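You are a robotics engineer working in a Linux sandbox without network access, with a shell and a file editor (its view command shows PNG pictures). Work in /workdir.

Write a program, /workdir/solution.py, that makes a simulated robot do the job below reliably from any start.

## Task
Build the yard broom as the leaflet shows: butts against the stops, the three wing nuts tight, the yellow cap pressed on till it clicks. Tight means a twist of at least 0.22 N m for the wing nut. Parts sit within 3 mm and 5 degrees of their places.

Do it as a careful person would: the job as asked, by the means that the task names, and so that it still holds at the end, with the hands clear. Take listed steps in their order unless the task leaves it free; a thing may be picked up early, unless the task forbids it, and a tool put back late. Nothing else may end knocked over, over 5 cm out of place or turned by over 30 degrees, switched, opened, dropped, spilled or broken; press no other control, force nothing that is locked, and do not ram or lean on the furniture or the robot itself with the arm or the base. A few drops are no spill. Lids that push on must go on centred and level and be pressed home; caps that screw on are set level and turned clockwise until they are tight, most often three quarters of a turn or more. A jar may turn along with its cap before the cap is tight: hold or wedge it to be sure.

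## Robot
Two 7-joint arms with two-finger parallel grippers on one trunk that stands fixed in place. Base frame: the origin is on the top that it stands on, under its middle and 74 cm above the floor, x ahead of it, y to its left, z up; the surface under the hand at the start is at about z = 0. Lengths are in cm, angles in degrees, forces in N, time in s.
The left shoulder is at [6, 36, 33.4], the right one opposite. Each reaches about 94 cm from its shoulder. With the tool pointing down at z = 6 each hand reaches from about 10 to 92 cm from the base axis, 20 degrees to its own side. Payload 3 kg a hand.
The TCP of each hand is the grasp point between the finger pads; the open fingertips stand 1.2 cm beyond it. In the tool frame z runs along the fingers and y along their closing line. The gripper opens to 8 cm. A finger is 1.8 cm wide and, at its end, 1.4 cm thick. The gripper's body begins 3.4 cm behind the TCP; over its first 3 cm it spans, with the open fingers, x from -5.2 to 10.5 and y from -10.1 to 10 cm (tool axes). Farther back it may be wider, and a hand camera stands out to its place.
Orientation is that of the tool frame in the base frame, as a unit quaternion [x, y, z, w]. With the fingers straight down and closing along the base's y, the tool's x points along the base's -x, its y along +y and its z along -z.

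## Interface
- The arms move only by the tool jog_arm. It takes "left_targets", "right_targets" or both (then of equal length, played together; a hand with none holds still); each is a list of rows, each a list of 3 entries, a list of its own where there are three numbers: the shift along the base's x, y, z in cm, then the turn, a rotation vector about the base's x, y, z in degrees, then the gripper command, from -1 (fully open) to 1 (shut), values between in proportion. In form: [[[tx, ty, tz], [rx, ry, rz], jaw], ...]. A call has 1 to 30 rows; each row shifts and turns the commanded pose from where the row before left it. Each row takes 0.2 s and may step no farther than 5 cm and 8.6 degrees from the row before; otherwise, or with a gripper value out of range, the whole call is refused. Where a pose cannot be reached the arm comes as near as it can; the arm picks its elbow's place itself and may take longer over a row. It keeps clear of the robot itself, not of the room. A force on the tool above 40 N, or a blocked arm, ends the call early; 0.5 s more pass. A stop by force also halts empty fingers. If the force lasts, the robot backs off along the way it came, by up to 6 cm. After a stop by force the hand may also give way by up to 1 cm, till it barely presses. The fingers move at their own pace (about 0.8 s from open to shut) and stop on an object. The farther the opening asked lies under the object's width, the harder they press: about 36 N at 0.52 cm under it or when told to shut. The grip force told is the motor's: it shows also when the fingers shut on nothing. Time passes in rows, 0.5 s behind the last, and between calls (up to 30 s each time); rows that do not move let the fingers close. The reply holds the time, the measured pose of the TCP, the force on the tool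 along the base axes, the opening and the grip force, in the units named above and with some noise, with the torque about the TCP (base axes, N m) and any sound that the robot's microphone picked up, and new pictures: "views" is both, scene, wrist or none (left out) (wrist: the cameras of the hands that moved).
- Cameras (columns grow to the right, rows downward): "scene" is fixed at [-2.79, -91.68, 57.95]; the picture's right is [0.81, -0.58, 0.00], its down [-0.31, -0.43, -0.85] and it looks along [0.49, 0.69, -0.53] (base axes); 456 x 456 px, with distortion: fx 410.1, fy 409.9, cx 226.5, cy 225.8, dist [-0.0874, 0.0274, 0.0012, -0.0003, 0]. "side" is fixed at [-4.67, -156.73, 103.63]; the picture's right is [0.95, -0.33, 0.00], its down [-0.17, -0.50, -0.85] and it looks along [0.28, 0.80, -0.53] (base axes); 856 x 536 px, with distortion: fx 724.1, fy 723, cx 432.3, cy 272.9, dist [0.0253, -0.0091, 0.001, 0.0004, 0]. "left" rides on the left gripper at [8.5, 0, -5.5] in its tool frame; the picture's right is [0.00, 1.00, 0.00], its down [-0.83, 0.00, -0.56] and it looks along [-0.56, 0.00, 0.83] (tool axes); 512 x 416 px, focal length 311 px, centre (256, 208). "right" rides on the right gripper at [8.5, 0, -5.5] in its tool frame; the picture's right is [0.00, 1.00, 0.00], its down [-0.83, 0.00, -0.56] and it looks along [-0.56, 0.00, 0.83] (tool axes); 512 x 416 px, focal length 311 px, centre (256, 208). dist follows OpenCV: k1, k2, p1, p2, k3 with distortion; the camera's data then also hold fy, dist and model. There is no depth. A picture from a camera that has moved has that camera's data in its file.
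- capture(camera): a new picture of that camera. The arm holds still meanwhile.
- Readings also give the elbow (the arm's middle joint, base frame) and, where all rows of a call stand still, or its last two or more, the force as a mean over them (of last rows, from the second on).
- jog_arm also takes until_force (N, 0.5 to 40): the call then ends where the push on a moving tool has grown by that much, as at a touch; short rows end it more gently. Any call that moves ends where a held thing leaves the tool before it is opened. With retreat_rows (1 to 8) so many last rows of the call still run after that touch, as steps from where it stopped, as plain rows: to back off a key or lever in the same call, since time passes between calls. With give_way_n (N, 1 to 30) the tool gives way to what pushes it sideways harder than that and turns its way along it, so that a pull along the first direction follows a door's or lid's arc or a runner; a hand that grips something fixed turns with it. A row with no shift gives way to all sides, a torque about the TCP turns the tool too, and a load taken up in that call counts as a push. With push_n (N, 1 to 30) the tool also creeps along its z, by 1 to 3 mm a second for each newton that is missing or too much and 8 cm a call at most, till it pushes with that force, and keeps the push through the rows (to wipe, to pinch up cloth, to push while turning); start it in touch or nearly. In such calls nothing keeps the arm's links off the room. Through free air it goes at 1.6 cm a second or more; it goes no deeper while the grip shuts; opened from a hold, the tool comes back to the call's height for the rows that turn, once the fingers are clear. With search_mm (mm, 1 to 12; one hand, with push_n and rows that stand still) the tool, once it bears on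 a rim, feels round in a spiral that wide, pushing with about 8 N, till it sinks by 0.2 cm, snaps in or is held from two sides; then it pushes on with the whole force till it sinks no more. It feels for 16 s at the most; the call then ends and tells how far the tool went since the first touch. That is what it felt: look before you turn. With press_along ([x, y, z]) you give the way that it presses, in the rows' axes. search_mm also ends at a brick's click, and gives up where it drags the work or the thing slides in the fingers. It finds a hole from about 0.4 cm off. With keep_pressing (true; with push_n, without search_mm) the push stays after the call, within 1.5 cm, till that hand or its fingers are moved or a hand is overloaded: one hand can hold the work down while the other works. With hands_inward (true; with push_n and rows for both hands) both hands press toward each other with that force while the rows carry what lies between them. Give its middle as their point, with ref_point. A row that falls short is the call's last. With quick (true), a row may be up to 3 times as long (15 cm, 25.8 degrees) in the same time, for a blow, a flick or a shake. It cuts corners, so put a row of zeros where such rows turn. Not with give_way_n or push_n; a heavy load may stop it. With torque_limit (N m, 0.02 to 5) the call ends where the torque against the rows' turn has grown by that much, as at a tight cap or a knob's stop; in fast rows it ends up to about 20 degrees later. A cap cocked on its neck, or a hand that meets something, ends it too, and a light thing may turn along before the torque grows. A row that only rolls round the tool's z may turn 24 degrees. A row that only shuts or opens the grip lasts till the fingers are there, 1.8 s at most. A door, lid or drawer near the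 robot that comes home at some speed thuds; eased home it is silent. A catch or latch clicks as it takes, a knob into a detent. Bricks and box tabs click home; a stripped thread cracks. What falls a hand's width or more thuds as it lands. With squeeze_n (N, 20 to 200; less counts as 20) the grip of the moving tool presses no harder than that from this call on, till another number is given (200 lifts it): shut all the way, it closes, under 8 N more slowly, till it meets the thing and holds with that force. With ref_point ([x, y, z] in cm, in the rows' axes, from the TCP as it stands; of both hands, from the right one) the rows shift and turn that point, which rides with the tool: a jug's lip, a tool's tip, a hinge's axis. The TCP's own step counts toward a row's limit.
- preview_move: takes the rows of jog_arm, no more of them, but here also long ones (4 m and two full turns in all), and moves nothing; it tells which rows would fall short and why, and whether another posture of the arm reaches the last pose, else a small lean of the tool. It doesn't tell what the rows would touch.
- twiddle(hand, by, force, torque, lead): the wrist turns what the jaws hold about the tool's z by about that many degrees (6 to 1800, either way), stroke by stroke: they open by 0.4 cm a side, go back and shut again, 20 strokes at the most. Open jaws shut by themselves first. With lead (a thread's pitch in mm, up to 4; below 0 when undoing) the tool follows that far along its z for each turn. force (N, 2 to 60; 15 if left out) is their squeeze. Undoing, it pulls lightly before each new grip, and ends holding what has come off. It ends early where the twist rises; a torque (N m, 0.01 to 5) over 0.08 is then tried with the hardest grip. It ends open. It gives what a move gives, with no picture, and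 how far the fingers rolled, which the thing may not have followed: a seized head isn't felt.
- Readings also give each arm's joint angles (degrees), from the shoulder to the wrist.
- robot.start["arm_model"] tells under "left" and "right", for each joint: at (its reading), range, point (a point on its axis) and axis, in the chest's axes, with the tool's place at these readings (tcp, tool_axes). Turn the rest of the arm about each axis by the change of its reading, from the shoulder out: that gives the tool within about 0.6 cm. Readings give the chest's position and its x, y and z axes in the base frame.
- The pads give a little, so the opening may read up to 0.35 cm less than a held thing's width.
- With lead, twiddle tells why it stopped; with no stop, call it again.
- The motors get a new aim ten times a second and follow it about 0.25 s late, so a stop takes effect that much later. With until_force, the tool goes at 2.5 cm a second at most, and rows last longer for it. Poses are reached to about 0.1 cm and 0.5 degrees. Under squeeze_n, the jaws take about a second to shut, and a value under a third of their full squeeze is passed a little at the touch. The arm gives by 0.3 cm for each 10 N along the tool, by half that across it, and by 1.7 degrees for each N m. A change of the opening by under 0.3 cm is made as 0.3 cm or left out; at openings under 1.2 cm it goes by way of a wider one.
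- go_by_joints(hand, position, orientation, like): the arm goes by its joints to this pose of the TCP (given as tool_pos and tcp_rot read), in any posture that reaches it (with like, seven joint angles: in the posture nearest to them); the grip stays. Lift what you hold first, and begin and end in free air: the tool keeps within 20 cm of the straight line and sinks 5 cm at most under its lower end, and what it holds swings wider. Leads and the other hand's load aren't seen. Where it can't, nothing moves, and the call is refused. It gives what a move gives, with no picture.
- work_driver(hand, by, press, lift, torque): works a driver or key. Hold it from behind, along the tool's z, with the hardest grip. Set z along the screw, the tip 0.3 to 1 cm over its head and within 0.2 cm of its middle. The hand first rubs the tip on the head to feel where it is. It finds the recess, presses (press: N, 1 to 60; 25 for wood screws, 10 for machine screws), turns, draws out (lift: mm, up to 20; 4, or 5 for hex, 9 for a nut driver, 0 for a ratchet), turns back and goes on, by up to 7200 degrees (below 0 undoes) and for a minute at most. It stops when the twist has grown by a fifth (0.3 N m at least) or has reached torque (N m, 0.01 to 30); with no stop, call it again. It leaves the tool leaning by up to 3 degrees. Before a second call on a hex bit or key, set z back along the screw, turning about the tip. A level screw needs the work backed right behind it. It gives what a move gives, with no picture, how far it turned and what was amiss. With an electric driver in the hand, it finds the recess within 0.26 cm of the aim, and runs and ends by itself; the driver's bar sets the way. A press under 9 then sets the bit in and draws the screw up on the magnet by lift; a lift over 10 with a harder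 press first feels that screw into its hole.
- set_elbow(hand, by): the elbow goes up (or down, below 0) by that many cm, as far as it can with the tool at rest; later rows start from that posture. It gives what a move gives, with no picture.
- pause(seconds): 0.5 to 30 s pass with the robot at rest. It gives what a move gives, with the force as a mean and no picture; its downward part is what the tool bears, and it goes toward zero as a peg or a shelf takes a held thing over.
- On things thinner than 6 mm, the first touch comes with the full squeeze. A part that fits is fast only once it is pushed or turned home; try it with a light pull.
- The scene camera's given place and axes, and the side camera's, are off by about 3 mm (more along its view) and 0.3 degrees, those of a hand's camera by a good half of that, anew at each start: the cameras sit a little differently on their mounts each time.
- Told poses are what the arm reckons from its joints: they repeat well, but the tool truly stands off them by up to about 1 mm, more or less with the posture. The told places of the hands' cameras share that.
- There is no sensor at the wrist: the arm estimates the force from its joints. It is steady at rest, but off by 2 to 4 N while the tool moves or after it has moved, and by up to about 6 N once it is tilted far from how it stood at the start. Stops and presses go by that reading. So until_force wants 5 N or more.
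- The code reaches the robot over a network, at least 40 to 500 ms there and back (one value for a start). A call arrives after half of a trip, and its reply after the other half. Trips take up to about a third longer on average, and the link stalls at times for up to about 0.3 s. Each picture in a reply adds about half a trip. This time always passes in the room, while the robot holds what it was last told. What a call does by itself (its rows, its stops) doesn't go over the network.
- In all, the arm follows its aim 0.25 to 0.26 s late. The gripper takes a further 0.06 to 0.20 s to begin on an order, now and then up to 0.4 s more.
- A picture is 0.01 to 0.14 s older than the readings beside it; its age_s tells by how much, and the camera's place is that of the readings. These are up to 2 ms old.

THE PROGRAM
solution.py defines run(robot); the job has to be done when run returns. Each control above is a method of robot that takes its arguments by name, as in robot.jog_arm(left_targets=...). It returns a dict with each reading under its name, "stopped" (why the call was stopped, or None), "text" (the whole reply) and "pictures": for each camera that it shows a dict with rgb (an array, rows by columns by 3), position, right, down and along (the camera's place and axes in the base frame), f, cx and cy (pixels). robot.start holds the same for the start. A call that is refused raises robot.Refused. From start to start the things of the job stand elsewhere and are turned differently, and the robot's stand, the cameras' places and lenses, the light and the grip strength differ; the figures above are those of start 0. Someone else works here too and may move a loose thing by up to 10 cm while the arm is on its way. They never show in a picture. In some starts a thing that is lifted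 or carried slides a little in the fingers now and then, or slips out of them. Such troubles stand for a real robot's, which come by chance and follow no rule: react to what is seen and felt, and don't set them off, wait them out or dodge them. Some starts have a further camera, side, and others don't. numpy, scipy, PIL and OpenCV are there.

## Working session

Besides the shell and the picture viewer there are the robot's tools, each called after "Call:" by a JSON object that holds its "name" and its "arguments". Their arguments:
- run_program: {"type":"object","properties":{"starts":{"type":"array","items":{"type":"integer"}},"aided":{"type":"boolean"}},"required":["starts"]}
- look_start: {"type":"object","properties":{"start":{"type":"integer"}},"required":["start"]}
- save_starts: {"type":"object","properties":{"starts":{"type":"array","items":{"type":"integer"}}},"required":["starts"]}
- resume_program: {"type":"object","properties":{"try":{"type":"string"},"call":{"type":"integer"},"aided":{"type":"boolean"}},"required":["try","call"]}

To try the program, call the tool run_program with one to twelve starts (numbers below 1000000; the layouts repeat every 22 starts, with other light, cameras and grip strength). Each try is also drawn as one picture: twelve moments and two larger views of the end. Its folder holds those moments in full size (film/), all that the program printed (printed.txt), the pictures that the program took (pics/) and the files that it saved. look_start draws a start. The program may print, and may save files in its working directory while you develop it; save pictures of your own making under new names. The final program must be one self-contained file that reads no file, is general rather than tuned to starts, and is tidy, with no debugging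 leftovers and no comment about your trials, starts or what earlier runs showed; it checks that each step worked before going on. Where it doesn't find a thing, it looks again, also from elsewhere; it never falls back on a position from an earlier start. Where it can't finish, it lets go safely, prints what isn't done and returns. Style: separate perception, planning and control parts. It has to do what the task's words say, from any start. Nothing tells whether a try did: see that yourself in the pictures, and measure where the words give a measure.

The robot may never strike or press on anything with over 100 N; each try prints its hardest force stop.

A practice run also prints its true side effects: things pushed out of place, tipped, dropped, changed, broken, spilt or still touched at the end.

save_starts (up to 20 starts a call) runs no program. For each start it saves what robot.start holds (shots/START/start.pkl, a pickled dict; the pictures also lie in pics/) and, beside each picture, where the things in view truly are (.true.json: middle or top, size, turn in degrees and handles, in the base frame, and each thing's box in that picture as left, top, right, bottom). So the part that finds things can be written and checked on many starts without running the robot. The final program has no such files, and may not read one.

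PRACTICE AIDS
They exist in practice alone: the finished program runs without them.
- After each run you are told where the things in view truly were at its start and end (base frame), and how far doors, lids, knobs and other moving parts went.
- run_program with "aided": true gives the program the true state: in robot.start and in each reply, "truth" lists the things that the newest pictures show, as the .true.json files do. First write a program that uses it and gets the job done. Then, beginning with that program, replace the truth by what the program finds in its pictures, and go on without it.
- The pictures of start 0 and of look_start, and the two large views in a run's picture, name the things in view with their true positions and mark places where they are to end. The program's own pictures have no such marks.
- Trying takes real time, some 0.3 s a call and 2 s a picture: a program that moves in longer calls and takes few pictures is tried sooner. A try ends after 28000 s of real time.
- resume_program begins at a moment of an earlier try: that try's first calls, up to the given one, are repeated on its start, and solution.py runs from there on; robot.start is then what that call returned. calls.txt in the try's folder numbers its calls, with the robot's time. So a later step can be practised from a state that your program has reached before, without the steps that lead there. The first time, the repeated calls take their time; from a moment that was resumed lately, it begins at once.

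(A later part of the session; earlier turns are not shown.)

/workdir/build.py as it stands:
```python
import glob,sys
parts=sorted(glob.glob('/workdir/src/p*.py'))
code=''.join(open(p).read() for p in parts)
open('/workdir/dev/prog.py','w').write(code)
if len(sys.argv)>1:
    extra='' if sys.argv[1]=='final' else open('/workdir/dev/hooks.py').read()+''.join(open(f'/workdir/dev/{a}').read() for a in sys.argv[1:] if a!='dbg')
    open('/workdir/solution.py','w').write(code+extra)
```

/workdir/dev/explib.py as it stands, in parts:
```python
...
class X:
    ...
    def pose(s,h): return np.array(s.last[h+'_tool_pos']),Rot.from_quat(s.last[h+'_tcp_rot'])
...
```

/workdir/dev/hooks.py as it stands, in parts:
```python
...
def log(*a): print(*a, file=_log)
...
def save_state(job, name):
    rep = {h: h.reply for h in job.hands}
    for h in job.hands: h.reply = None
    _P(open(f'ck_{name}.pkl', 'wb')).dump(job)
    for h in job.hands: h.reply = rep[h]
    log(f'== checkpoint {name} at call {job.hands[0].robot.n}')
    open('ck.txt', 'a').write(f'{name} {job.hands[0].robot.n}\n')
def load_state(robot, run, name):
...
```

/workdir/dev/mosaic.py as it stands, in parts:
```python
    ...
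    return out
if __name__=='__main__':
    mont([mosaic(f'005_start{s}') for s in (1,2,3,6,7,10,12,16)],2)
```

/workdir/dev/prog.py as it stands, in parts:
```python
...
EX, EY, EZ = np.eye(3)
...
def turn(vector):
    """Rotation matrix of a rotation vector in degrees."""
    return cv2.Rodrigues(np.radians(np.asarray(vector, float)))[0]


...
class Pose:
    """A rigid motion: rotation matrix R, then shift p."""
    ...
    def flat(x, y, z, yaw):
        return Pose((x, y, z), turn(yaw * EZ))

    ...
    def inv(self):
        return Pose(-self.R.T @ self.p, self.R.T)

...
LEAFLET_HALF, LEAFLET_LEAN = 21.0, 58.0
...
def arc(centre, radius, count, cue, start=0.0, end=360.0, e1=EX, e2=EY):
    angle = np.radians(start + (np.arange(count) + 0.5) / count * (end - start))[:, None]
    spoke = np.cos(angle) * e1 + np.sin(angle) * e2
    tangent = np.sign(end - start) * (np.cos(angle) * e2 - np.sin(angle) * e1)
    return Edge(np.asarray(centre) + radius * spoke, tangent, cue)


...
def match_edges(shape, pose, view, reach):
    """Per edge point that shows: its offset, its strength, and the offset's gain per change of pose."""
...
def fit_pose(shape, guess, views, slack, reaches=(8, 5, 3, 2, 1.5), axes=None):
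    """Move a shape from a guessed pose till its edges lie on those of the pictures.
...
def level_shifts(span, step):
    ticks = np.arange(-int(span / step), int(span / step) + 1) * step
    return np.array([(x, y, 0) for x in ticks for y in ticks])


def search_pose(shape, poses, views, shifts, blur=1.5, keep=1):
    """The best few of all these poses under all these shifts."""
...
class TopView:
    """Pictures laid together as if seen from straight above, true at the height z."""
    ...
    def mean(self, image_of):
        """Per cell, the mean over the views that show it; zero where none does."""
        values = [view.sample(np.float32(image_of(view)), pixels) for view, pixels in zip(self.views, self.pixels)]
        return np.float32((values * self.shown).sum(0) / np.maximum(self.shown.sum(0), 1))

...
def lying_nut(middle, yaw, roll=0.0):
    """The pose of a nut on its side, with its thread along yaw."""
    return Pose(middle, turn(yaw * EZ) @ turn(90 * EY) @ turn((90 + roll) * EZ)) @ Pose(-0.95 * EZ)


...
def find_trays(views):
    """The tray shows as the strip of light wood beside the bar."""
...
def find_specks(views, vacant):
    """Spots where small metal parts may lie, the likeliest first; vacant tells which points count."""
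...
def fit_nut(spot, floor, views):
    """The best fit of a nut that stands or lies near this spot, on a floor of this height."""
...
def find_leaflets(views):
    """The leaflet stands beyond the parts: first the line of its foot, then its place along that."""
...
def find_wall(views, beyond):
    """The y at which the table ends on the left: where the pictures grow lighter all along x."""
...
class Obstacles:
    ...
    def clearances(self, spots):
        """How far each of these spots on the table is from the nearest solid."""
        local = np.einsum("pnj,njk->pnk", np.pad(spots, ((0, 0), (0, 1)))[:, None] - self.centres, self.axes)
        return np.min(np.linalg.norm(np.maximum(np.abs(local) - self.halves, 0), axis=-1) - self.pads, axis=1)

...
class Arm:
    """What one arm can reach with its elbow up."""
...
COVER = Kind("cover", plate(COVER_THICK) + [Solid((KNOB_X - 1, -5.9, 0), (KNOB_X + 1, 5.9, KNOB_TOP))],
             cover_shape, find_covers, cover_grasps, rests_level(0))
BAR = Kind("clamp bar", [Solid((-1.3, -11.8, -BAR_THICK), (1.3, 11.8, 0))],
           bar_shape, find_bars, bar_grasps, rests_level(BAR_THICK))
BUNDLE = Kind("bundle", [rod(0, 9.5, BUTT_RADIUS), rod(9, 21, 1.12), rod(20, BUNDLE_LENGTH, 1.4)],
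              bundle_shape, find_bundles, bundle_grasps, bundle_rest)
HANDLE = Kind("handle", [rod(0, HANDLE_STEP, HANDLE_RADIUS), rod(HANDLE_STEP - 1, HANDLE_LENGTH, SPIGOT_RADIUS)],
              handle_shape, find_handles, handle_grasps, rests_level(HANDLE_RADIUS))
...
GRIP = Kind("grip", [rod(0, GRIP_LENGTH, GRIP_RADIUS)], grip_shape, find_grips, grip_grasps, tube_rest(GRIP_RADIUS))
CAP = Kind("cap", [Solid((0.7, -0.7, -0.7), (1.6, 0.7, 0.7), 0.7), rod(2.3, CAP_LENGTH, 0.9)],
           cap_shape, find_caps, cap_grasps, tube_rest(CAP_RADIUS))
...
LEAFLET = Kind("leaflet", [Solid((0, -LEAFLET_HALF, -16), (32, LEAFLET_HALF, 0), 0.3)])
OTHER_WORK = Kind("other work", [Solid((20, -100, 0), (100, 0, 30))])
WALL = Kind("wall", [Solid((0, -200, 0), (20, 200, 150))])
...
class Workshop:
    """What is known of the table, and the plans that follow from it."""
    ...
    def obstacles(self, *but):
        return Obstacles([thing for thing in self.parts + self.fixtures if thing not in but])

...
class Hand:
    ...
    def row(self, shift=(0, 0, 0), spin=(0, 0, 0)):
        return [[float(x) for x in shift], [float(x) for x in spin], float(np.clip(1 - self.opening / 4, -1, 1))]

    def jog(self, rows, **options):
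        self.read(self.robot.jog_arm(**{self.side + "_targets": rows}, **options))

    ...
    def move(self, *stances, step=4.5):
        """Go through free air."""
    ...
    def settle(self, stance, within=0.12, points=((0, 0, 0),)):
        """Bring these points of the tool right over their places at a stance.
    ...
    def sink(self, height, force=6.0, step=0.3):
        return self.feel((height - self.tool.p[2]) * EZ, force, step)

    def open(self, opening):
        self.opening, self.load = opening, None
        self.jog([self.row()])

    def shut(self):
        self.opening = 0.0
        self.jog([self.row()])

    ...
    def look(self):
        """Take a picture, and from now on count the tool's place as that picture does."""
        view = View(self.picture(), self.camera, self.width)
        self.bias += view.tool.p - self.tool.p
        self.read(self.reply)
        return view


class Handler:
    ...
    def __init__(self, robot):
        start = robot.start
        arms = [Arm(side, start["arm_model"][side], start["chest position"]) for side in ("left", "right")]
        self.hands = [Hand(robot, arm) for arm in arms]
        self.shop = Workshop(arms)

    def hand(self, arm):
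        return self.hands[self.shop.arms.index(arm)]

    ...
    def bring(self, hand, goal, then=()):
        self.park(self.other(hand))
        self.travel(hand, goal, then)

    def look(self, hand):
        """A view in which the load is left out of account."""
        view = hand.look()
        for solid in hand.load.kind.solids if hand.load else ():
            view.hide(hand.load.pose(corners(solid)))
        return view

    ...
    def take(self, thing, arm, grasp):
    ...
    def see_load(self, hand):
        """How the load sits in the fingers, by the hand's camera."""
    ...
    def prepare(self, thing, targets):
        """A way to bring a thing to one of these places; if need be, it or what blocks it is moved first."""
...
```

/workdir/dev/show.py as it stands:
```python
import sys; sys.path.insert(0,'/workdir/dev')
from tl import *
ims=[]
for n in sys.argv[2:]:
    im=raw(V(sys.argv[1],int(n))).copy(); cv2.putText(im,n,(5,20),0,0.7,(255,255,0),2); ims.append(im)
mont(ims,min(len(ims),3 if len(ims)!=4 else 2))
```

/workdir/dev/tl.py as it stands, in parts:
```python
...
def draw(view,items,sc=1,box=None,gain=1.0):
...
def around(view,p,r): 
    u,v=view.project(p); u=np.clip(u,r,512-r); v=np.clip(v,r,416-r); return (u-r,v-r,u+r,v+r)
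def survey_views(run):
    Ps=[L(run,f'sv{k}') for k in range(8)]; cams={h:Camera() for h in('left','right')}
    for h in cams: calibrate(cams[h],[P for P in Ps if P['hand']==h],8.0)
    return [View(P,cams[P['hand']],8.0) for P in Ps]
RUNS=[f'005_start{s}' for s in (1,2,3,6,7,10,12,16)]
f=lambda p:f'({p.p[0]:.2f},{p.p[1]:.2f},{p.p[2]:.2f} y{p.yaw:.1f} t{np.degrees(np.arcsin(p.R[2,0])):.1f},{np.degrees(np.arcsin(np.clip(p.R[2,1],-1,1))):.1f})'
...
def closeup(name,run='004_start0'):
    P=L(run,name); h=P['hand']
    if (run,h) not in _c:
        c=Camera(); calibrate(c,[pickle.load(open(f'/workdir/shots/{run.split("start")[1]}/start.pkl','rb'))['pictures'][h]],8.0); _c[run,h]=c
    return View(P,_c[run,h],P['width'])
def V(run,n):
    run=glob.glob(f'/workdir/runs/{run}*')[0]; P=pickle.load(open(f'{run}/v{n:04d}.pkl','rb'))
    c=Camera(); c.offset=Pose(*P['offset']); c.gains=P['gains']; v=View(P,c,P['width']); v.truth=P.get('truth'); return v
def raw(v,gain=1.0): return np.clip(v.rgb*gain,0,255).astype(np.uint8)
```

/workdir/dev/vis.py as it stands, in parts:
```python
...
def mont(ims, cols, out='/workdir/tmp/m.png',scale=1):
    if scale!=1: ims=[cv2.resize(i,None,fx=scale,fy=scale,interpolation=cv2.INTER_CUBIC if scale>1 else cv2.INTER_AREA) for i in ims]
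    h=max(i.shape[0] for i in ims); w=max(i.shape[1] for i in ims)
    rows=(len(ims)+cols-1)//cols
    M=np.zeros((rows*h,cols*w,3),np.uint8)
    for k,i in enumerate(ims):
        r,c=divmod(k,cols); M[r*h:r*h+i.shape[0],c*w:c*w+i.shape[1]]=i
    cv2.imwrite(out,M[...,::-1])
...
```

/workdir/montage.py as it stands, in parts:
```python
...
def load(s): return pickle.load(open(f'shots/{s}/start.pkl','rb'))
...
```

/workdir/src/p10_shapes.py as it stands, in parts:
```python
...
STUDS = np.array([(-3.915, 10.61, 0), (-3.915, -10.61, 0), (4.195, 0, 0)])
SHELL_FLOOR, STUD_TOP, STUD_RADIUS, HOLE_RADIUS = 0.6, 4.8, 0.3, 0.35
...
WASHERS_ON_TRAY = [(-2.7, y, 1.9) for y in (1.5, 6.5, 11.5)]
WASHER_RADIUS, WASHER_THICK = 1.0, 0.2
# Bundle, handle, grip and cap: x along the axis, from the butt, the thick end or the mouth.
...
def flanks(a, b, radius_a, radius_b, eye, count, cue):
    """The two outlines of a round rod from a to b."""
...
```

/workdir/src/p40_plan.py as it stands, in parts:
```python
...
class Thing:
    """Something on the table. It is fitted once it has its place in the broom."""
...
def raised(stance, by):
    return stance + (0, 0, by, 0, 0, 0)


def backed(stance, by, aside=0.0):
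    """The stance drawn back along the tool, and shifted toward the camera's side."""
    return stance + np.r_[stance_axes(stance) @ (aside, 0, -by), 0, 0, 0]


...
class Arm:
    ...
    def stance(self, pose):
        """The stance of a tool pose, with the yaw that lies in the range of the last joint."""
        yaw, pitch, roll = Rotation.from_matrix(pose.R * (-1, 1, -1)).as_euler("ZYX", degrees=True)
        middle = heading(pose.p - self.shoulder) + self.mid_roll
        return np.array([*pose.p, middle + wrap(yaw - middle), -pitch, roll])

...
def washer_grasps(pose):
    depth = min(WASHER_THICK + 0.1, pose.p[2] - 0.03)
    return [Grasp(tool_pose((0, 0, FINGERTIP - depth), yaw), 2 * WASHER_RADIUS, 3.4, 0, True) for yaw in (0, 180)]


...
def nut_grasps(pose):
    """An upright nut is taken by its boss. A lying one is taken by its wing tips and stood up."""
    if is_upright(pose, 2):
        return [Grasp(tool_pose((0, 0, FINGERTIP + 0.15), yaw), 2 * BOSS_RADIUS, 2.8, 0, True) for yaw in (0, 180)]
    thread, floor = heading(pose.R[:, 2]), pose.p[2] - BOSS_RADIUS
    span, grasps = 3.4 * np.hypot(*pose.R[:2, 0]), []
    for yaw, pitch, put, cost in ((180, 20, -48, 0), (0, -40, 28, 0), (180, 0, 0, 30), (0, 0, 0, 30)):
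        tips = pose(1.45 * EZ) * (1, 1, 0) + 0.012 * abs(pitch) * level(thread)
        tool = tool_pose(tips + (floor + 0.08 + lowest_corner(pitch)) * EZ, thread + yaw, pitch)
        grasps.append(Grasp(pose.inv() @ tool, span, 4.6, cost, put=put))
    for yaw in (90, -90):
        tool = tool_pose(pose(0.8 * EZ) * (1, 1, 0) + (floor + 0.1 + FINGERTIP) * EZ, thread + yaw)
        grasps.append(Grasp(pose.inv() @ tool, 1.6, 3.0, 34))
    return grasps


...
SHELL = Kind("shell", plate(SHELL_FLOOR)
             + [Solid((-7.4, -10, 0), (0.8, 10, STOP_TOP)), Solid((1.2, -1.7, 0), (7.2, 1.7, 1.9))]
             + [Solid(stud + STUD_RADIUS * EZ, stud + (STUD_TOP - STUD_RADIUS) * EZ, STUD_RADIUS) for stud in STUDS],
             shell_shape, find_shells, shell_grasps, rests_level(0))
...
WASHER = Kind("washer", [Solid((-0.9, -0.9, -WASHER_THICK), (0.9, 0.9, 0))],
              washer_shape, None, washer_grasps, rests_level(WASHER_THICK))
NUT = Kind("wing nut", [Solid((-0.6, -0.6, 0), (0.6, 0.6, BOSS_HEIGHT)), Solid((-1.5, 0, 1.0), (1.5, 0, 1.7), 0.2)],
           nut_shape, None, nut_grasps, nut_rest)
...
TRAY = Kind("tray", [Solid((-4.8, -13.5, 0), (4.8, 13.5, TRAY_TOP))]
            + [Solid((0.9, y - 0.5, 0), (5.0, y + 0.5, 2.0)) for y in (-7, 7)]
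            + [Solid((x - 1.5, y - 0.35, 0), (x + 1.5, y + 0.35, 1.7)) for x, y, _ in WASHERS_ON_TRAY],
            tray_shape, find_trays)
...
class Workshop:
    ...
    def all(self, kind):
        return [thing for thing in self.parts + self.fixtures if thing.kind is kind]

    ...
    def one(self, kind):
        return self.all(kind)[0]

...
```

```bash
cd /workdir && grep -v '^  #' runs/020_start2/log.txt | cut -c1-170; ls runs/020_start2 | tr '\n' ' '
```

```text
['(53.73,-19.70,1.20 y85.5 t0.0,0.0)']
way right [54.57 -8.93  1.5  85.54 -0.    0.  ] [34.99 33.33  1.99 90.96 -0.    0.  ]
refit shell (35.19,21.43,0.04 y91.0 t0.0,0.0) -> (35.21,21.46,0.04 y90.9 t0.0,0.0) 0.88 67
refit handle (53.73,-19.70,1.20 y85.5 t0.0,0.0) -> (53.75,-19.66,1.20 y85.8 t0.0,0.0) 0.64 138
width 2.32 expected 2.4
in hand handle [0.03 0.01 0.05] [ 1.3   0.51 -0.08] 0.7 54
in hand handle [0.01 0.   0.03] [-0.18  0.45 -0.06] 0.73 55
aim [35.03 33.41  6.64 90.75  0.95  1.12]
met False
in hand handle [ 0.02 -0.01  0.01] [-0.5   0.24  0.06] 0.55 55
met False
z 1.749318915718041
refit handle (35.19,22.56,1.69 y90.9 t0.0,0.0) -> (35.08,22.57,1.59 y90.4 t-0.2,0.0) 0.64 133
way left [  66.48   53.11    1.95 -171.49   -0.      0.  ] [  38.17   17.59    4.79 -179.09   -0.      0.  ]
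refit shell (35.21,21.46,0.04 y90.9 t0.0,0.0) -> (35.33,21.58,0.02 y90.9 t0.0,0.0) 0.69 231
refit cover (63.04,56.55,-0.00 y98.5 t0.0,0.0) -> (62.92,56.46,0.01 y98.4 t0.0,0.0) 0.98 134
width 1.97 expected 2.0
in hand cover [ 0.08  0.02 -0.01] [0.59 0.33 0.05] 0.89 44
in hand cover [0.   0.01 0.01] [ 0.06  0.18 -0.01] 0.91 44
aim [  38.21   17.74    7.07 -179.05    0.51    0.65]
met False
in hand cover [-0.01 -0.01 -0.03] [ 0.1   0.6  -0.38] 0.7 43
met False
z 2.8812308604507786
refit cover (35.33,21.58,2.82 y90.9 t0.0,0.0) -> (35.29,21.55,2.81 y90.8 t1.4,0.1) 0.81 109
== checkpoint cover at call 409
stow washer left [50.24 29.89  2.8   1.51 -0.    0.  ] [62.   12.    1.28  1.51 -0.    0.  ] (62.00,12.00,0.38 y1.5 t0.0,0.0)
refit washer (50.24,29.89,1.90 y1.5 t0.0,0.0) -> (50.26,29.70,1.90 y1.5 t0.0,0.0) 0.63 52
width 1.97 expected 2.0
in hand washer [ 0.21 -0.   -0.07] [ 0.01 -2.38  0.  ] 0.68 38
refit washer (61.95,11.99,0.20 y1.8 t0.0,0.0) -> (62.17,11.93,0.20 y1.8 t0.0,0.0) 0.58 52
stud [24.78 17.5   4.82] [24.75 17.4   4.82] 1.0
refit washer (62.17,11.93,0.20 y1.8 t0.0,0.0) -> (62.09,11.73,0.20 y1.8 t0.0,0.0) 0.44 52
Traceback (most recent call last):
  File "solution.py", line 1599, in run
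    job.take(wa,way.arm,way.grasp._replace(peek=6.0))
    ~~~~~~~~^^^^^^^^^^^^^^^^^^^^^^^^^^^^^^^^^^^^^^^^^
  File "solution.py", line 1403, in take
    raise Trouble(f"the {thing.kind.name} is not where it was")
<run_path>.Trouble: the washer is not where it was
calls.txt ck.txt ck_cover.pkl film film.png log.txt pics printed.txt solution.py v0362.pkl v0365.pkl v0368.pkl v0375.pkl v0377.pkl v0380.pkl v0384.pkl v0389.pkl v0392.pkl v0399.pkl v0401.pkl v0405.pkl v0409.pkl v0412.pkl v0419.pkl v0424.pkl v0429.pkl v0432.pkl 
```

```bash
cd /workdir && cat > tmp/a.py <<'E'
import sys; sys.path.insert(0,'/workdir/dev')
from tl import *
ims=[]
for n,p in ((412,(50.26,29.7,1.9)),(424,(62.17,11.93,0.2)),(432,(62.09,11.73,0.2))):
    v=V('020',n); fit=fit_pose(washer_shape,Pose(p),[v],(1,1,0.02,0,0,0)); print(f(fit.pose),fit.share)
    ims.append(draw(v,[(washer_shape,fit.pose)],3,around(v,np.array(p),65)))
v=V('020',419); ims.append(draw(v,[],3,(190,270,320,400)))
v=V('020',429); ims.append(draw(v,[],3,around(v,np.array((24.75,17.4,4.8)),65)))
v=V('020',412); ims.append(cv2.resize(raw(v),(390,317)))
mont(ims,3)
E
python3 tmp/a.py
```

```text
(50.27,29.70,1.90 y0.0 t0.0,0.0) 0.5961538461538461
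(62.17,11.93,0.20 y0.0 t0.0,0.0) 0.5769230769230769
(62.09,11.73,0.20 y0.0 t0.0,0.0) 0.4423076923076923
```

View /workdir/tmp/m.png

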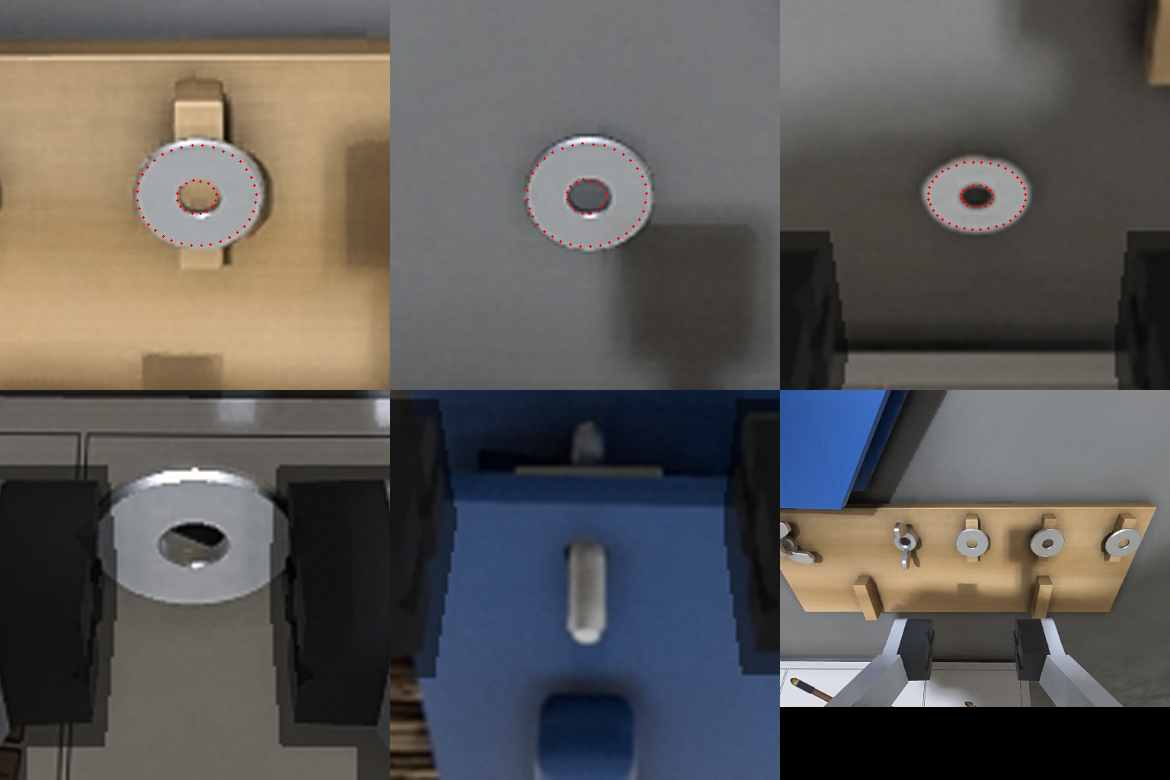

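```bash
cd /workdir && cat > tmp/a.py <<'E'
import sys; sys.path.insert(0,'/workdir/dev')
from tl import *
for n,p in ((412,(50.26,29.7,1.9)),(412,(50.13,34.7,1.9)),(424,(62.17,11.93,0.2)),(432,(62.09,11.73,0.2))):
    v=V('020',n); P=fit_pose(washer_shape,Pose(p),[v],(1,1,0.02,0,0,0)).pose
    for r in (1.08,0.35):
        o,s,g=match_edges(lambda e:[arc((0,0,0),r,12,'any')],P,v,3)
        print(n,r,np.round(r-o/np.linalg.norm(g[:,:2],axis=1),2))
v=V('020',412)
t=time.time(); F=fit_nut(np.array([50.3,25.1,0]),0.8,[v]); print(f(F.pose),F.share,time.time()-t)
F2=fit_nut(np.array([50.8,17,0]),0.8,[v]); print(f(F2.pose),F2.share)
mont([draw(v,[(nut_shape,F.pose)],4,around(v,F.pose.p,60)),draw(v,[(nut_shape,F2.pose)],4,around(v,F2.pose.p,60))],2)
E
python3 tmp/a.py
```

```text
412 1.08 [1.1  1.09 1.1  1.13 1.15 1.12 1.11 1.02 1.   1.01 1.04 1.06]
412 0.35 [0.33 0.38 0.42 0.4  0.36 0.35 0.33 0.33 0.33 0.32 0.34 0.33]
412 1.08 [1.07 1.06 1.02 1.   1.   1.09 1.11 1.19 1.17 1.16 1.1  1.09]
412 0.35 [0.32 0.32 0.34 0.33 0.33 0.32 0.33 0.34 0.37 0.4  0.4  0.38]
424 1.08 [1.07 1.1  1.11 1.09 1.11 1.13 1.11 1.01 0.99 1.   1.03 1.07]
424 0.35 [0.34 0.38 0.42 0.41 0.38 0.35 0.34 0.33 0.32 0.33 0.34 0.33]
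432 1.08 [1.1  1.08 1.07 1.09 1.13 1.09 1.12 1.08 1.12 1.08 1.08 1.1 ]
432 0.35 [0.32 0.32 0.33 0.33 0.32 0.32 0.33 0.33 0.33 0.33 0.32 0.33]
(50.38,25.25,0.80 y2.0 t0.0,0.0) 0.81 0.7339210510253906
(51.24,16.28,1.50 y-162.2 t-2.0,88.0) 0.8676470588235294
```

View /workdir/tmp/m.png

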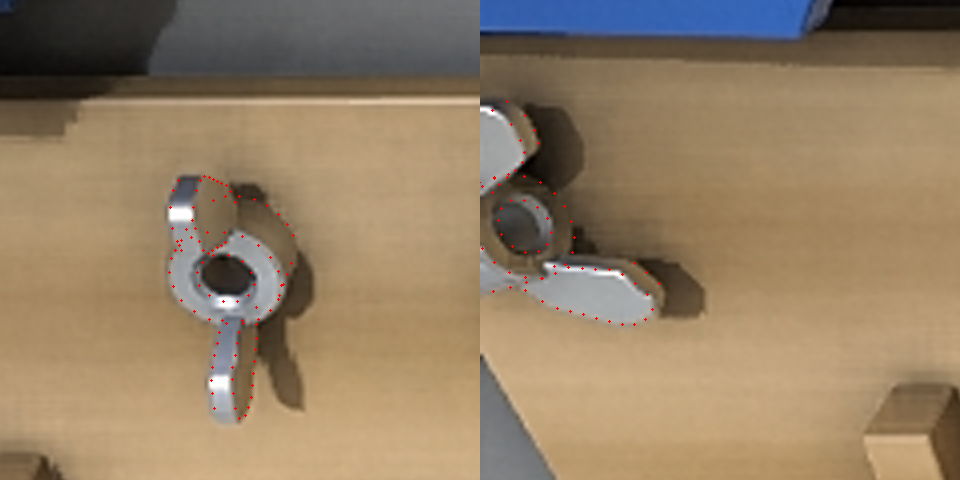

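```bash
cd /workdir && sed -i 's/^WASHER_RADIUS, WASHER_THICK = 1.0, 0.2/WASHER_RADIUS, WASHER_THICK = 1.08, 0.2/' src/p10_shapes.py && sed -i 's/2 \* WASHER_RADIUS, 3.4, 0, True)/2 * WASHER_RADIUS, 3.4, 0, True, -6.0)/; s/2 \* BOSS_RADIUS, 2.8, 0, True)/2 * BOSS_RADIUS, 2.8, 0, True, -6.0)/' src/p40_plan.py && cat > dev/e6.py <<'E'
def stud_shape(eye):
    return flanks(-0.9*EZ,-0.1*EZ,STUD_RADIUS,STUD_RADIUS,eye,5,"any")+[arc((0,0,0),0.2,16,"any")]
def over(job,hand,stud,yaw):
    sh=job.shop.one(SHELL); top=sh.pose(stud+STUD_TOP*EZ)
    goal=np.r_[top,yaw,0,0]; job.bring(hand,backed(goal,3.5,-6.5)); v=hand.look()
    g,=search_pose(stud_shape,[Pose(top)],[v],level_shifts(0.4,0.04))
    f=fit_pose(stud_shape,g,[v],(0.3,0.3,0.01,0,0,0),(3,2,1.5)); log('stud',top,f.pose.p,f.share); return f.pose.p
def run(robot):
    job=load_state(robot,'020_start2','cover'); w=job.shop; sh=w.one(SHELL)
    try:
        tray=w.one(TRAY); W=[Thing(WASHER,tray.pose@Pose(p)) for p in WASHERS_ON_TRAY]; w.parts+=W
        N=w.all(NUT); N[2].pose=Pose.flat(50.38,25.25,0.8,2); N[1].pose=lying_nut((51,17,1.5),108)
        wa,stud=W[0],STUDS[1]
        way=job.prepare(wa,[sh.pose@Pose.flat(*stud[:2],3.7,y) for y in range(0,360,30)]); hand=job.hand(way.arm)
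        yaw=way.arm.stance(way.target@way.grasp.tool)[3]; top=over(job,hand,stud,yaw)
        job.take(wa,way.arm,way.grasp); job.see_load(hand)
        at=lambda h: hand.arm.stance(Pose(top+(h+0.2)*EZ,way.target.R)@hand.held.inv())
        job.bring(hand,at(2.0)); job.see_load(hand)
        hand.move(at(0.3)); hand.settle(at(0.25),0.04,[hand.held.p]); log('met',hand.sink(at(-1.0)[2],6,0.15)); hand.look()
        hand.open(3.0); wa.pose=Pose(top-1.3*EZ); wa.fitted=True; hand.move(raised(hand.stance,3)); hand.look()
        save_state(job,'washer')
        n=N[2]
        way=job.prepare(n,[Pose(top,turn(y*EZ)) for y in range(0,360,30)]); hand=job.hand(way.arm)
        yaw=way.arm.stance(way.target@way.grasp.tool)[3]; top=over(job,hand,stud,yaw)
        job.take(n,way.arm,way.grasp); job.see_load(hand)
        at=lambda h: hand.arm.stance(Pose(top+h*EZ,way.target.R)@hand.held.inv())
        job.bring(hand,at(2.0)); job.see_load(hand)
        hand.move(at(0.3)); hand.settle(at(0.25),0.04,[hand.held.p]); log('met',hand.sink(at(-0.6)[2],5,0.05),at(0)); hand.look()
        save_state(job,'nut_on')
        hand.jog([hand.row(spin=-15*EZ)]*12,push_n=4); log(hand.reply['text'][:600]); hand.look()
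        for k in range(3):
            hand.open(4.6); hand.jog([hand.row(spin=22.5*EZ)]*8); hand.look(); hand.shut()
            hand.jog([hand.row(spin=-15*EZ)]*12,push_n=4,torque_limit=0.2)
        hand.open(4.6); hand.move(backed(hand.stance,3)); hand.look()
    except Exception: traceback.print_exc(file=_log); traceback.print_exc()
E
python3 build.py e6.py
```

```text
(no output)
```

Call:
{"name": "resume_program", "arguments": {"try": "020_start2", "call": 409}}

```text
start 2: the program ran to its end; ended at 621 s after 61 calls; force stops 0; side effects: none; picture: runs/021_start2/film.png
truly, at the start (base frame, cm): grooved broom shell middle [31.6, 27.9, 2.4], turned -100.0 degrees; broom bundle middle [15.1, -12.5, 1.2], turned -68.0 degrees; broom bundle middle [26.8, -21.0, 1.2], turned -90.0 degrees; broom bundle middle [31.6, -21.0, 1.2], turned -90.0 degrees; broom bundle middle [36.4, -21.0, 1.2], turned -90.0 degrees; broom bundle middle [41.2, -21.0, 1.2], turned -90.0 degrees; broom bundle middle [46.0, -21.0, 1.2], turned -90.0 degrees; broom bundle middle [50.7, -21.6, 1.2], turned -91.0 degrees; broom bundle middle [60.5, -16.3, 1.2], turned -85.0 degrees; broom handle middle [28.5, 13.3, 1.2], turned 179.0 degrees; handle grip middle [69.3, -12.2, 5.5], turned 17.0 degrees; clamp bar middle [55.8, 28.2, 2.2], turned 2.0 degrees; broom head cover middle [62.8, 56.3, 1.1], turned 98.0 degrees; washer middle [49.8, 39.6, 1.8], turned 92.0 degrees; washer middle [50.0, 34.6, 1.8], turned 92.0 degrees; washer middle [50.1, 29.6, 1.8], turned 92.0 degrees
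truly, at the end (base frame, cm): grooved broom shell middle [35.2, 21.5, 2.4], turned 91.0 degrees; broom bundle middle [23.2, -21.8, 1.3], turned -47.0 degrees; broom bundle middle [34.0, 3.6, 1.5], turned -27.0 degrees; broom bundle middle [37.0, 3.6, 1.5], turned -15.0 degrees; broom bundle middle [39.9, 3.7, 1.5], turned -1.0 degrees; broom bundle middle [42.6, 4.1, 1.5], turned -132.0 degrees; broom bundle middle [45.6, 4.5, 1.5], turned -1.0 degrees; broom bundle middle [31.2, 3.6, 1.5], turned -26.0 degrees; broom bundle middle [28.3, 3.8, 1.5], turned -168.0 degrees; broom handle middle [35.0, 39.1, 1.4], turned 91.0 degrees; handle grip middle [74.0, -21.0, 5.5], turned 17.0 degrees; clamp bar middle [35.2, 17.6, 2.6], turned -89.0 degrees; broom head cover middle [63.1, 56.3, 1.1], turned 98.0 degrees; washer middle [49.8, 39.6, 1.8], turned 92.0 degrees; washer middle [50.0, 34.6, 1.8], turned 92.0 degrees; washer middle [43.0, 18.0, 2.8], turned 90.0 degrees
```

```bash
cd /workdir && cat runs/021_start2/log.txt | cut -c1-210; ls runs/021_start2 | tr '\n' ' '
```

```text
  #411 554.2 L25 [52.38 17.78  8.32] [ 1.3 -0.  -0.2] F[-2.1  0.3 -0.3] Mz0.06 w3.0 e-4   
  #412 555.0 L1 [52.37 17.79  8.3 ] [ 1.3 -0.  -0.1] F[-2.1  0.2 -0.3] Mz0.05 w3.0 e-4 {'views': 'wrist'}  
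stud [46.   17.84  4.82] [45.57 17.87  4.82] 0.5769230769230769
  #414 556.7 L5 [56.05 30.15  9.86] [ 1.1 -0.  -0.2] F[-0.1  0.8  1.3] Mz0.09 w3.4 e-4   
  #415 557.4 L1 [56.05 30.11  9.84] [ 1.3 -0.  -0.1] F[0.  0.9 1.2] Mz0.1 w3.4 e-4 {'views': 'wrist'}  
refit washer (50.24,29.89,1.90 y1.5 t0.0,0.0) -> (50.31,29.81,1.90 y1.5 t0.0,0.0) 0.75 52
  #416 558.6 L3 [50.22 29.75  5.78] [1.8 0.2 0.2] F[-0.9  0.5  0.6] Mz0.02 w3.4 e-4   
  #417 560.4 L6 [50.21 29.63  2.77] [1.8 0.1 0.3] F[-2.1  1.1 -0.7] Mz0.1 w3.4 e-5 {'until_force': 8.0}  
  #418 561.4 L1 [50.21 29.63  2.77] [1.8 0.1 0.3] F[-2.   1.2 -0.8] Mz0.1 w1.97 e-5   
width 1.97 expected 2.16
  #419 562.5 L3 [50.1  29.77  9.81] [ 1.4  0.1 -0.2] F[ 1.   0.2 -0.6] Mz0.12 w1.97 e-3   
  #420 563.3 L1 [50.12 29.79  9.78] [ 1.4  0.1 -0.2] F[ 0.7  0.4 -0.8] Mz0.12 w1.97 e-3 {'views': 'wrist'}  
in hand washer [ 0.09  0.   -0.03] [ 0.   -1.73  0.  ] 0.78 36
  #422 565.1 L6 [45.52 17.85  7.84] [ 1.1  0.1 -0. ] F[-1.3  2.1 -0.5] Mz-0.08 w1.97 e-3   
  #423 565.9 L1 [45.55 17.89  7.85] [ 1.1  0.1 -0. ] F[-1.3  2.2 -0.6] Mz-0.08 w1.97 e-3 {'views': 'wrist'}  
in hand washer [ 0.06  0.   -0.02] [ 0.   -1.21  0.  ] 0.61 36
  #424 566.7 L1 [45.53 17.8   6.26] [0.6 0.  0.1] F[-1.6  1.3 -1.1] Mz0.1 w1.97 e-3   
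  #425 568.2 L5 [45.46 17.78  6.2 ] [ 1.1 -0.   0. ] F[-1.6  1.  -0.9] Mz0.17 w1.97 e-3   
  #426 569.8 L5 [45.51 17.81  6.19] [ 0.7 -0.   0. ] F[-2.  -0.6 -0.6] Mz0.16 w1.97 e-3   
  #427 571.3 L9 [45.52 17.81  5.88] [ 0.7 -0.   0. ] F[-2.8 -0.1 -0.4] Mz0.07 w1.97 e-3 {'until_force': 6} stopped in row 5 (left hand): the force on the tool changed by as much as was asked; the commanded pose
met True
  #428 572.0 L1 [45.52 17.82  5.88] [ 0.7 -0.   0. ] F[-2.8  0.1 -0.4] Mz0.07 w1.97 e-3 {'views': 'wrist'}  
  #429 573.0 L1 [45.52 17.82  5.87] [ 0.7 -0.   0. ] F[-2.8  0.  -0.7] Mz0.07 w2.97 e-3   
  #430 573.8 L1 [45.44 17.88  8.83] [0.7 0.  0.1] F[-2.  -0.1 -1.2] Mz-0.04 w2.97 e-2   
  #431 574.5 L1 [45.48 17.88  8.86] [ 0.7 -0.   0. ] F[-1.8 -0.2 -0.8] Mz-0.11 w2.97 e-3 {'views': 'wrist'}  
== checkpoint washer at call 431
  #433 576.1 L4 [52.4  17.76  8.37] [ 0.2 -0.1  0.1] F[ 0.4  1.6 -1.9] Mz0.03 w2.97 e-3   
  #434 576.8 L1 [52.37 17.75  8.37] [0.2 0.  0.1] F[ 0.6  1.5 -1.8] Mz0.04 w2.97 e-4 {'views': 'wrist'}  
stud [46.   17.84  4.82] [45.59 17.86  4.82] 0.6923076923076923
  #436 578.5 L4 [56.29 25.44  9.15] [ 1.7 -0.2 -0.5] F[ 0.8  0.8 -0.7] Mz-0.02 w2.97 e-4   
  #437 579.2 L1 [56.29 25.44  9.14] [ 1.7 -0.2 -0.5] F[ 0.8  0.9 -0.9] Mz-0.01 w2.97 e-4 {'views': 'wrist'}  
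refit wing nut (50.38,25.25,0.80 y2.0 t0.0,0.0) -> (50.45,25.25,0.80 y1.6 t0.0,0.0) 0.84 99
  #438 580.4 L3 [50.31 25.2   5.13] [1.8 0.1 0.2] F[-0.1  1.6  0.2] Mz0.1 w2.97 e-4   
  #439 582.2 L6 [50.31 25.15  2.17] [1.8 0.  0.2] F[ 0.8  1.4 -0.4] Mz0.1 w2.97 e-4 {'until_force': 8.0}  
  #440 583.3 L1 [50.31 25.16  2.19] [1.8 0.  0.2] F[ 0.7  1.4 -0.3] Mz0.1 w1.35 e-4   
width 1.35 expected 1.4
  #441 584.5 L3 [50.25 25.2   9.13] [1.8 0.  0.2] F[-0.1  0.7 -0.8] Mz-0.12 w1.35 e-3   
  #442 585.2 L1 [50.29 25.2   9.11] [1.8 0.  0.2] F[-0.1  0.6 -0.6] Mz-0.12 w1.35 e-3 {'views': 'wrist'}  
in hand wing nut [-0.13  0.01  0.02] [-0.03  0.44  0.11] 0.56 78
  #444 586.9 L5 [45.44 17.77  8.23] [-0.5  0.  -0.3] F[0.4 0.9 0. ] Mz0.04 w1.35 e-2   
  #445 587.7 L1 [45.46 17.79  8.23] [-0.5  0.  -0.3] F[ 0.5  0.9 -0.1] Mz0.06 w1.35 e-2 {'views': 'wrist'}  
in hand wing nut [ 0.04  0.01 -0.01] [0.01 0.31 0.22] 0.65 79
  #446 588.7 L1 [45.49 17.83  6.43] [ 0.1 -0.2  0.2] F[-1.7  0.7 -1.3] Mz0.03 w1.35 e-3   
  #447 590.2 L5 [45.41 17.77  6.54] [ 0.1  0.3 -0. ] F[-0.6  0.5 -1.1] Mz0.11 w1.35 e-3   
  #448 591.8 L5 [45.45 17.85  6.38] [ 0.1 -0.  -0.2] F[-0.8  0.9 -0.3] Mz0.1 w1.35 e-3   
  #449 593.4 L16 [45.42 17.86  6.19] [ 0.1 -0.  -0.2] F[-0.2  0.5  0.5] Mz-0.02 w1.35 e-3 {'until_force': 5} stopped in row 6 (left hand): the force on the tool changed by as much as was asked; the commanded po
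met True [45.56 17.86  6.2   0.   -0.    0.  ]
  #450 594.2 L1 [45.42 17.86  6.19] [ 0.1 -0.  -0.2] F[-0.1  0.5  0.7] Mz-0.02 w1.35 e-3 {'views': 'wrist'}  
== checkpoint nut_on at call 450
  #451 597.2 L12 [45.51 17.87  6.16] [179.8   0.   -0.1] F[0.7 3.1 3. ] Mz0.12 w1.35 e4 {'push_n': 4}  
clock: 597.2
left_tool_pos: [45.51, 17.87, 6.16]
left_tcp_rot: [1.0, -0.002, 0.0, -0.001]
left_wrist_force: [0.7, 3.1, 3.0]
left_moment: [-0.13, -0.02, 0.12]
left_width: 1.35
left_grip_force: 25.8
left_joint angles: [0.4, 17.0, 20.3, 148.2, -20.7, 16.9, -140.5]
left_elbow: [22.6, 33.01, 61.4]
right_tool_pos: [26.58, -60.45, 41.93]
right_tcp_rot: [0.421, 0.907, -0.004, 0.001]
right_wrist_force: [1.3, -0.4, 1.5]
right_moment: [0.16, 0.03, -0.03]
right_width: 3.32
right_grip_force: 0.0
right_joint angles: [-8.8, -52.5, -29.3, 144.0, -23.3, 84.9, 24.3]
right_elbow: [-15.11, -36.81, 58.41]
left joi
  #452 597.9 L1 [45.5  17.84  6.16] [179.5  -0.2  -0.1] F[0.4 3.1 2.8] Mz0.05 w1.35 e4 {'views': 'wrist'}  
  #453 599.5 L1 [45.49 17.83  6.16] [179.4  -0.2  -0.1] F[-0.4  1.5 -1.4] Mz0.04 w4.64 e4   
  #454 601.7 L8 [45.5  17.83  5.96] [ 0.1 -0.3 -0.2] F[-0.7 -0.6 -0.4] Mz-0.13 w4.64 e-3   
  #455 602.4 L1 [45.49 17.84  5.94] [-0.2 -0.3 -0.2] F[-0.9 -0.7 -0.6] Mz-0.11 w4.64 e-3 {'views': 'wrist'}  
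  #456 603.8 L1 [45.49 17.84  5.94] [-0.2 -0.3 -0.2] F[-0.6 -0.7 -0.4] Mz-0.12 w0.49 e-3   
  #457 604.9 L12 [45.49 17.9   5.84] [-20.7  -0.3  -0.1] F[-2.3  0.2  1.2] Mz0.25 w0.46 e-2 {'push_n': 4, 'torque_limit': 0.2} stopped in row 3 (left hand): the torque grew by the amount asked; the commanded po
  #458 606.1 L1 [45.51 17.91  5.84] [-21.1  -0.3  -0.1] F[-0.3  1.   1.2] Mz0.14 w4.64 e-2   
  #459 609.1 L8 [45.51 17.9   5.85] [146.1  -0.3   0. ] F[-0.1  1.5 -1.8] Mz0.0 w4.64 e-28   
  #460 609.8 L1 [45.52 17.88  5.86] [146.1  -0.1  -0. ] F[-0.2  1.2 -1.9] Mz-0.04 w4.64 e-28 {'views': 'wrist'}  
  #461 611.2 L1 [45.52 17.87  5.85] [146.1  -0.1  -0. ] F[-0.5  0.7 -1.7] Mz-0.04 w0.46 e-28   
  #462 612.3 L12 [45.59 17.97  5.8 ] [129.2  -0.3   0. ] F[-1.5  0.3  0.1] Mz0.0 w0.46 e-28 {'push_n': 4, 'torque_limit': 0.2} stopped in row 3 (left hand): the torque grew by the amount asked; the commanded po
  #463 613.9 L1 [45.63 18.    5.8 ] [129.2  -0.3  -0.1] F[ 0.6  0.7 -0.4] Mz-0.09 w4.62 e-28   
  #464 614.7 L8 [45.62 18.    5.8 ] [146.6  -0.3  -0.1] F[-1.5  0.5 -0.6] Mz-0.07 w4.62 e-28   
  #465 615.4 L1 [45.62 18.02  5.8 ] [146.4  -0.3   0. ] F[-1.7  0.5 -0.7] Mz-0.08 w4.62 e-28 {'views': 'wrist'}  
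  #466 616.8 L1 [45.62 18.02  5.79] [146.4  -0.3   0. ] F[-1.3  0.7 -0.5] Mz-0.08 w0.46 e-28   
  #467 617.8 L12 [45.59 17.99  5.77] [133.7  -0.5  -0.1] F[-1.9 -2.  -1.4] Mz0.07 w0.51 e-28 {'push_n': 4, 'torque_limit': 0.2} stopped in row 3 (left hand): the torque grew by the amount asked; the commanded p
  #468 619.5 L1 [45.69 18.03  5.77] [133.7  -0.5  -0.1] F[-0.8 -0.7 -2.2] Mz-0.02 w4.59 e-28   
  #469 620.2 L1 [45.66 18.    8.83] [133.6  -0.4  -0. ] F[-1.   0.9 -2.3] Mz0.0 w4.59 e-28   
  #470 621.0 L1 [45.66 18.02  8.79] [133.7  -0.5  -0.1] F[-0.8  0.9 -2. ] Mz0.03 w4.59 e-28 {'views': 'wrist'}  
calls.txt ck.txt ck_nut_on.pkl ck_washer.pkl film film.png log.txt pics printed.txt solution.py v0412.pkl v0415.pkl v0420.pkl v0423.pkl v0428.pkl v0431.pkl v0434.pkl v0437.pkl v0442.pkl v0445.pkl v0450.pkl v0452.pkl v0455.pkl v0460.pkl v0465.pkl v0470.pkl 
```

```bash
cd /workdir && python3 dev/show.py 021 412 428 434 450 455 470
```

```text
(no output)
```

View /workdir/tmp/m.png

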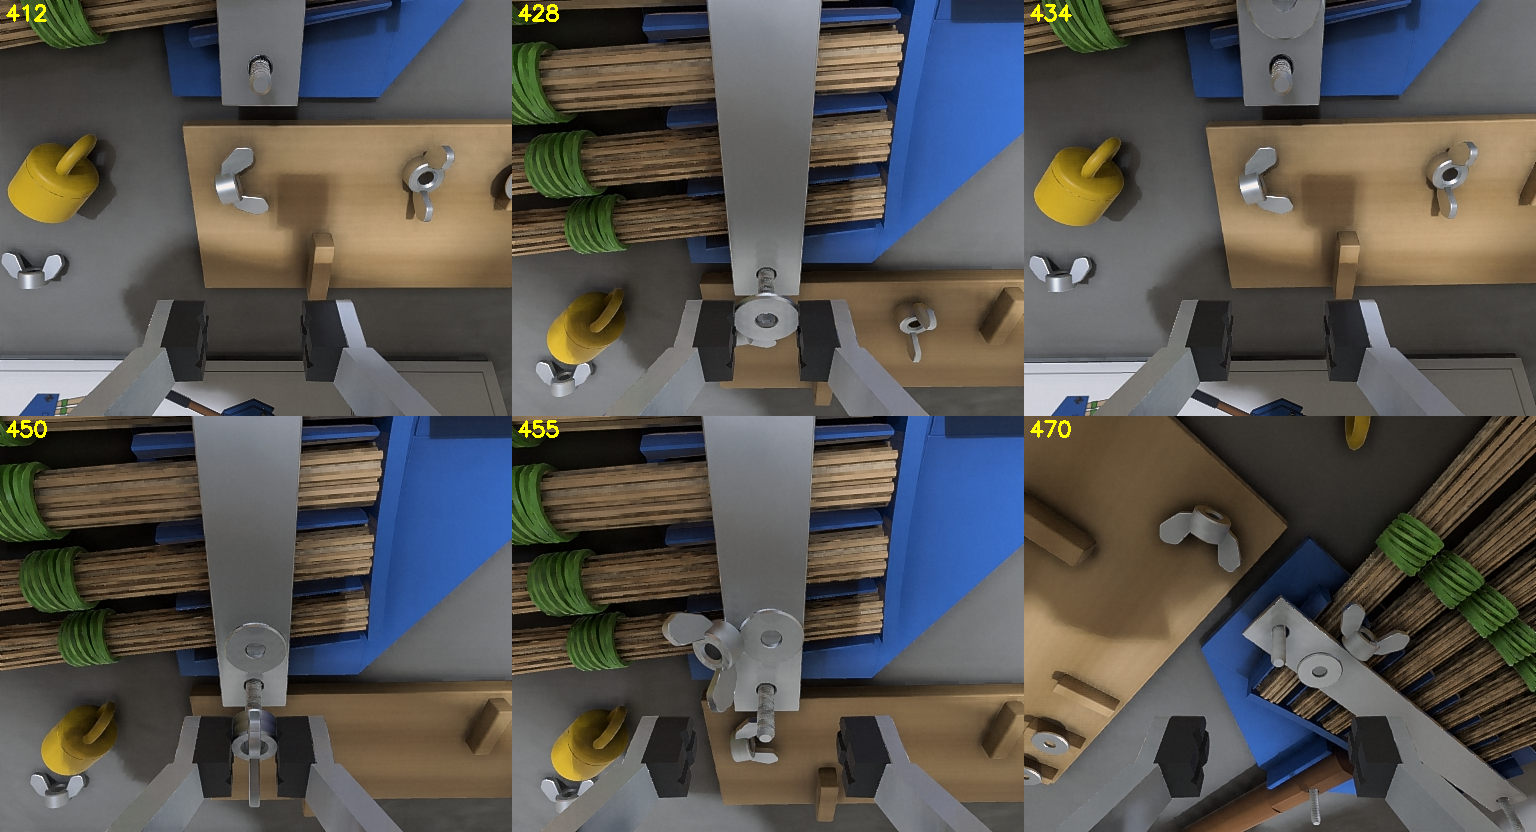

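```bash
cd /workdir
cat > tmp/n.py <<'E'
import sys; sys.path.insert(0,'/workdir/dev')
from tl import *
def model(run):
    Vs=survey_views(run)
    st=pickle.load(open(f'/workdir/shots/{run.split("start")[1]}/start.pkl','rb'))
    w=Workshop([Arm(s,st['arm_model'][s],st['chest position']) for s in('left','right')])
    for k in (SHELL,COVER,BUNDLE,HANDLE,GRIP,CAP,BAR): w.parts+=[Thing(k,p) for p in k.find(Vs)]
    w.fixtures+=[Thing(TRAY,find_trays(Vs)[0]),Thing(LEAFLET,find_leaflets(Vs)[0]@Pose(R=turn(-LEAFLET_LEAN*EY)))]
    w.parts+=[Thing(WASHER,w.one(TRAY).pose@Pose(p)) for p in WASHERS_ON_TRAY]
    wy=find_wall(Vs,w.one(COVER).pose.p[1]+5); w.fixtures.append(Thing(WALL,Pose.flat(0,wy,0,90)))
    w.fixtures.append(Thing(OTHER_WORK,Pose((0,min(b.pose(35*EX)[1] for b in w.all(BUNDLE))-3,0))))
    return Vs,w
if __name__=='__main__':
  ims=[]
  for run in RUNS:
    Vs,w=model(run); t=time.time()
    O=w.obstacles(w.one(TRAY),w.one(LEAFLET)); L_=w.one(LEAFLET).pose
    def vacant(P):
        q=L_.inv()(P*(1,1,0))
        return (O.clearances(P[:,:2])>1.2)&~((q[:,0]>-0.5)&(np.abs(q[:,1])<23))&(P[:,0]>8)
    S=find_specks(Vs,vacant); print(run,[tuple(np.round(s[:2],1).tolist()) for s in S],round(time.time()-t,1))
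    top=TopView(Vs,1.0,0.2); 
    im=np.dstack([top.mean(lambda v:v.rgb[...,c]) for c in range(3)]); im=np.clip(im*1.3,0,255).astype(np.uint8).copy()
    o=top.points[0,0]
    for k,s in enumerate(S):
        u,v=((s-o)[:2]/0.2).astype(int); cv2.circle(im,(u,v),12,(255,0,0) if k<3 else (255,255,0),1); cv2.putText(im,str(k),(u+12,v),0,0.5,(255,255,0),1)
    y0=w.one(TRAY).pose.p[1]; a=int((y0-45-o[1])/0.2); ims.append(im[max(a,0):a+440,int((10-o[0])/0.2):int((80-o[0])/0.2)])
  mont(ims,4)
E
python3 tmp/n.py
```

```text
005_start1 [(54.5, 56.1), (60.5, 54.9), (48.5, 37.8), (54.2, 34.5), (60.8, 23.4), (48.8, 51.9), (48.5, 47.1), (49.1, 57.0), (11.3, 2.1), (14.0, 24.6)] 0.4
005_start2 [(56.0, 39.3), (74.0, -13.5), (56.6, 17.7), (50.6, 25.2), (51.2, 16.8), (56.6, 5.4), (50.0, 34.8), (49.7, 39.9), (9.8, -43.8), (8.3, 45.6)] 0.3
005_start3 [(65.9, -2.9), (60.8, 26.8), (51.5, 48.7), (47.6, 26.5), (49.4, 16.3), (54.5, 27.7), (45.5, 48.4), (8.3, 44.5), (46.1, 43.6), (66.2, 1.9)] 0.3
005_start6 [(59.3, 18.2), (50.6, 5.9), (54.8, -3.1), (50.0, -19.6), (50.0, -0.4), (30.2, -16.6), (51.8, 10.4), (28.7, -24.1), (84.5, 14.3), (53.0, 15.2)] 0.4
005_start7 [(56.0, 24.5), (49.4, 10.7), (46.7, 5.0), (54.8, 2.9), (61.1, 22.4), (83.6, 23.9), (50.0, 25.4), (50.0, 20.3), (49.4, 15.2), (44.3, -53.2)] 0.3
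005_start10 [(47.6, 24.9), (42.2, 6.3), (48.2, 3.6), (63.8, -34.8), (43.4, 10.8), (60.2, 4.5), (63.5, -28.5), (42.2, 15.6), (42.2, 20.7), (41.6, 25.8)] 0.3
005_start12 [(56.3, 15.5), (45.5, -4.0), (49.1, -19.0), (58.1, -13.3), (56.3, -6.1), (50.3, 5.9), (50.3, 11.0), (35.6, -63.4), (44.6, -64.0), (50.3, 16.1)] 0.3
005_start16 [(56.1, 55.6), (60.9, 45.7), (56.4, 34.0), (51.0, 38.2), (60.9, 30.1), (50.1, 46.3), (50.4, 51.1), (50.7, 55.9), (84.3, 59.2), (36.9, 19.9)] 0.3
```

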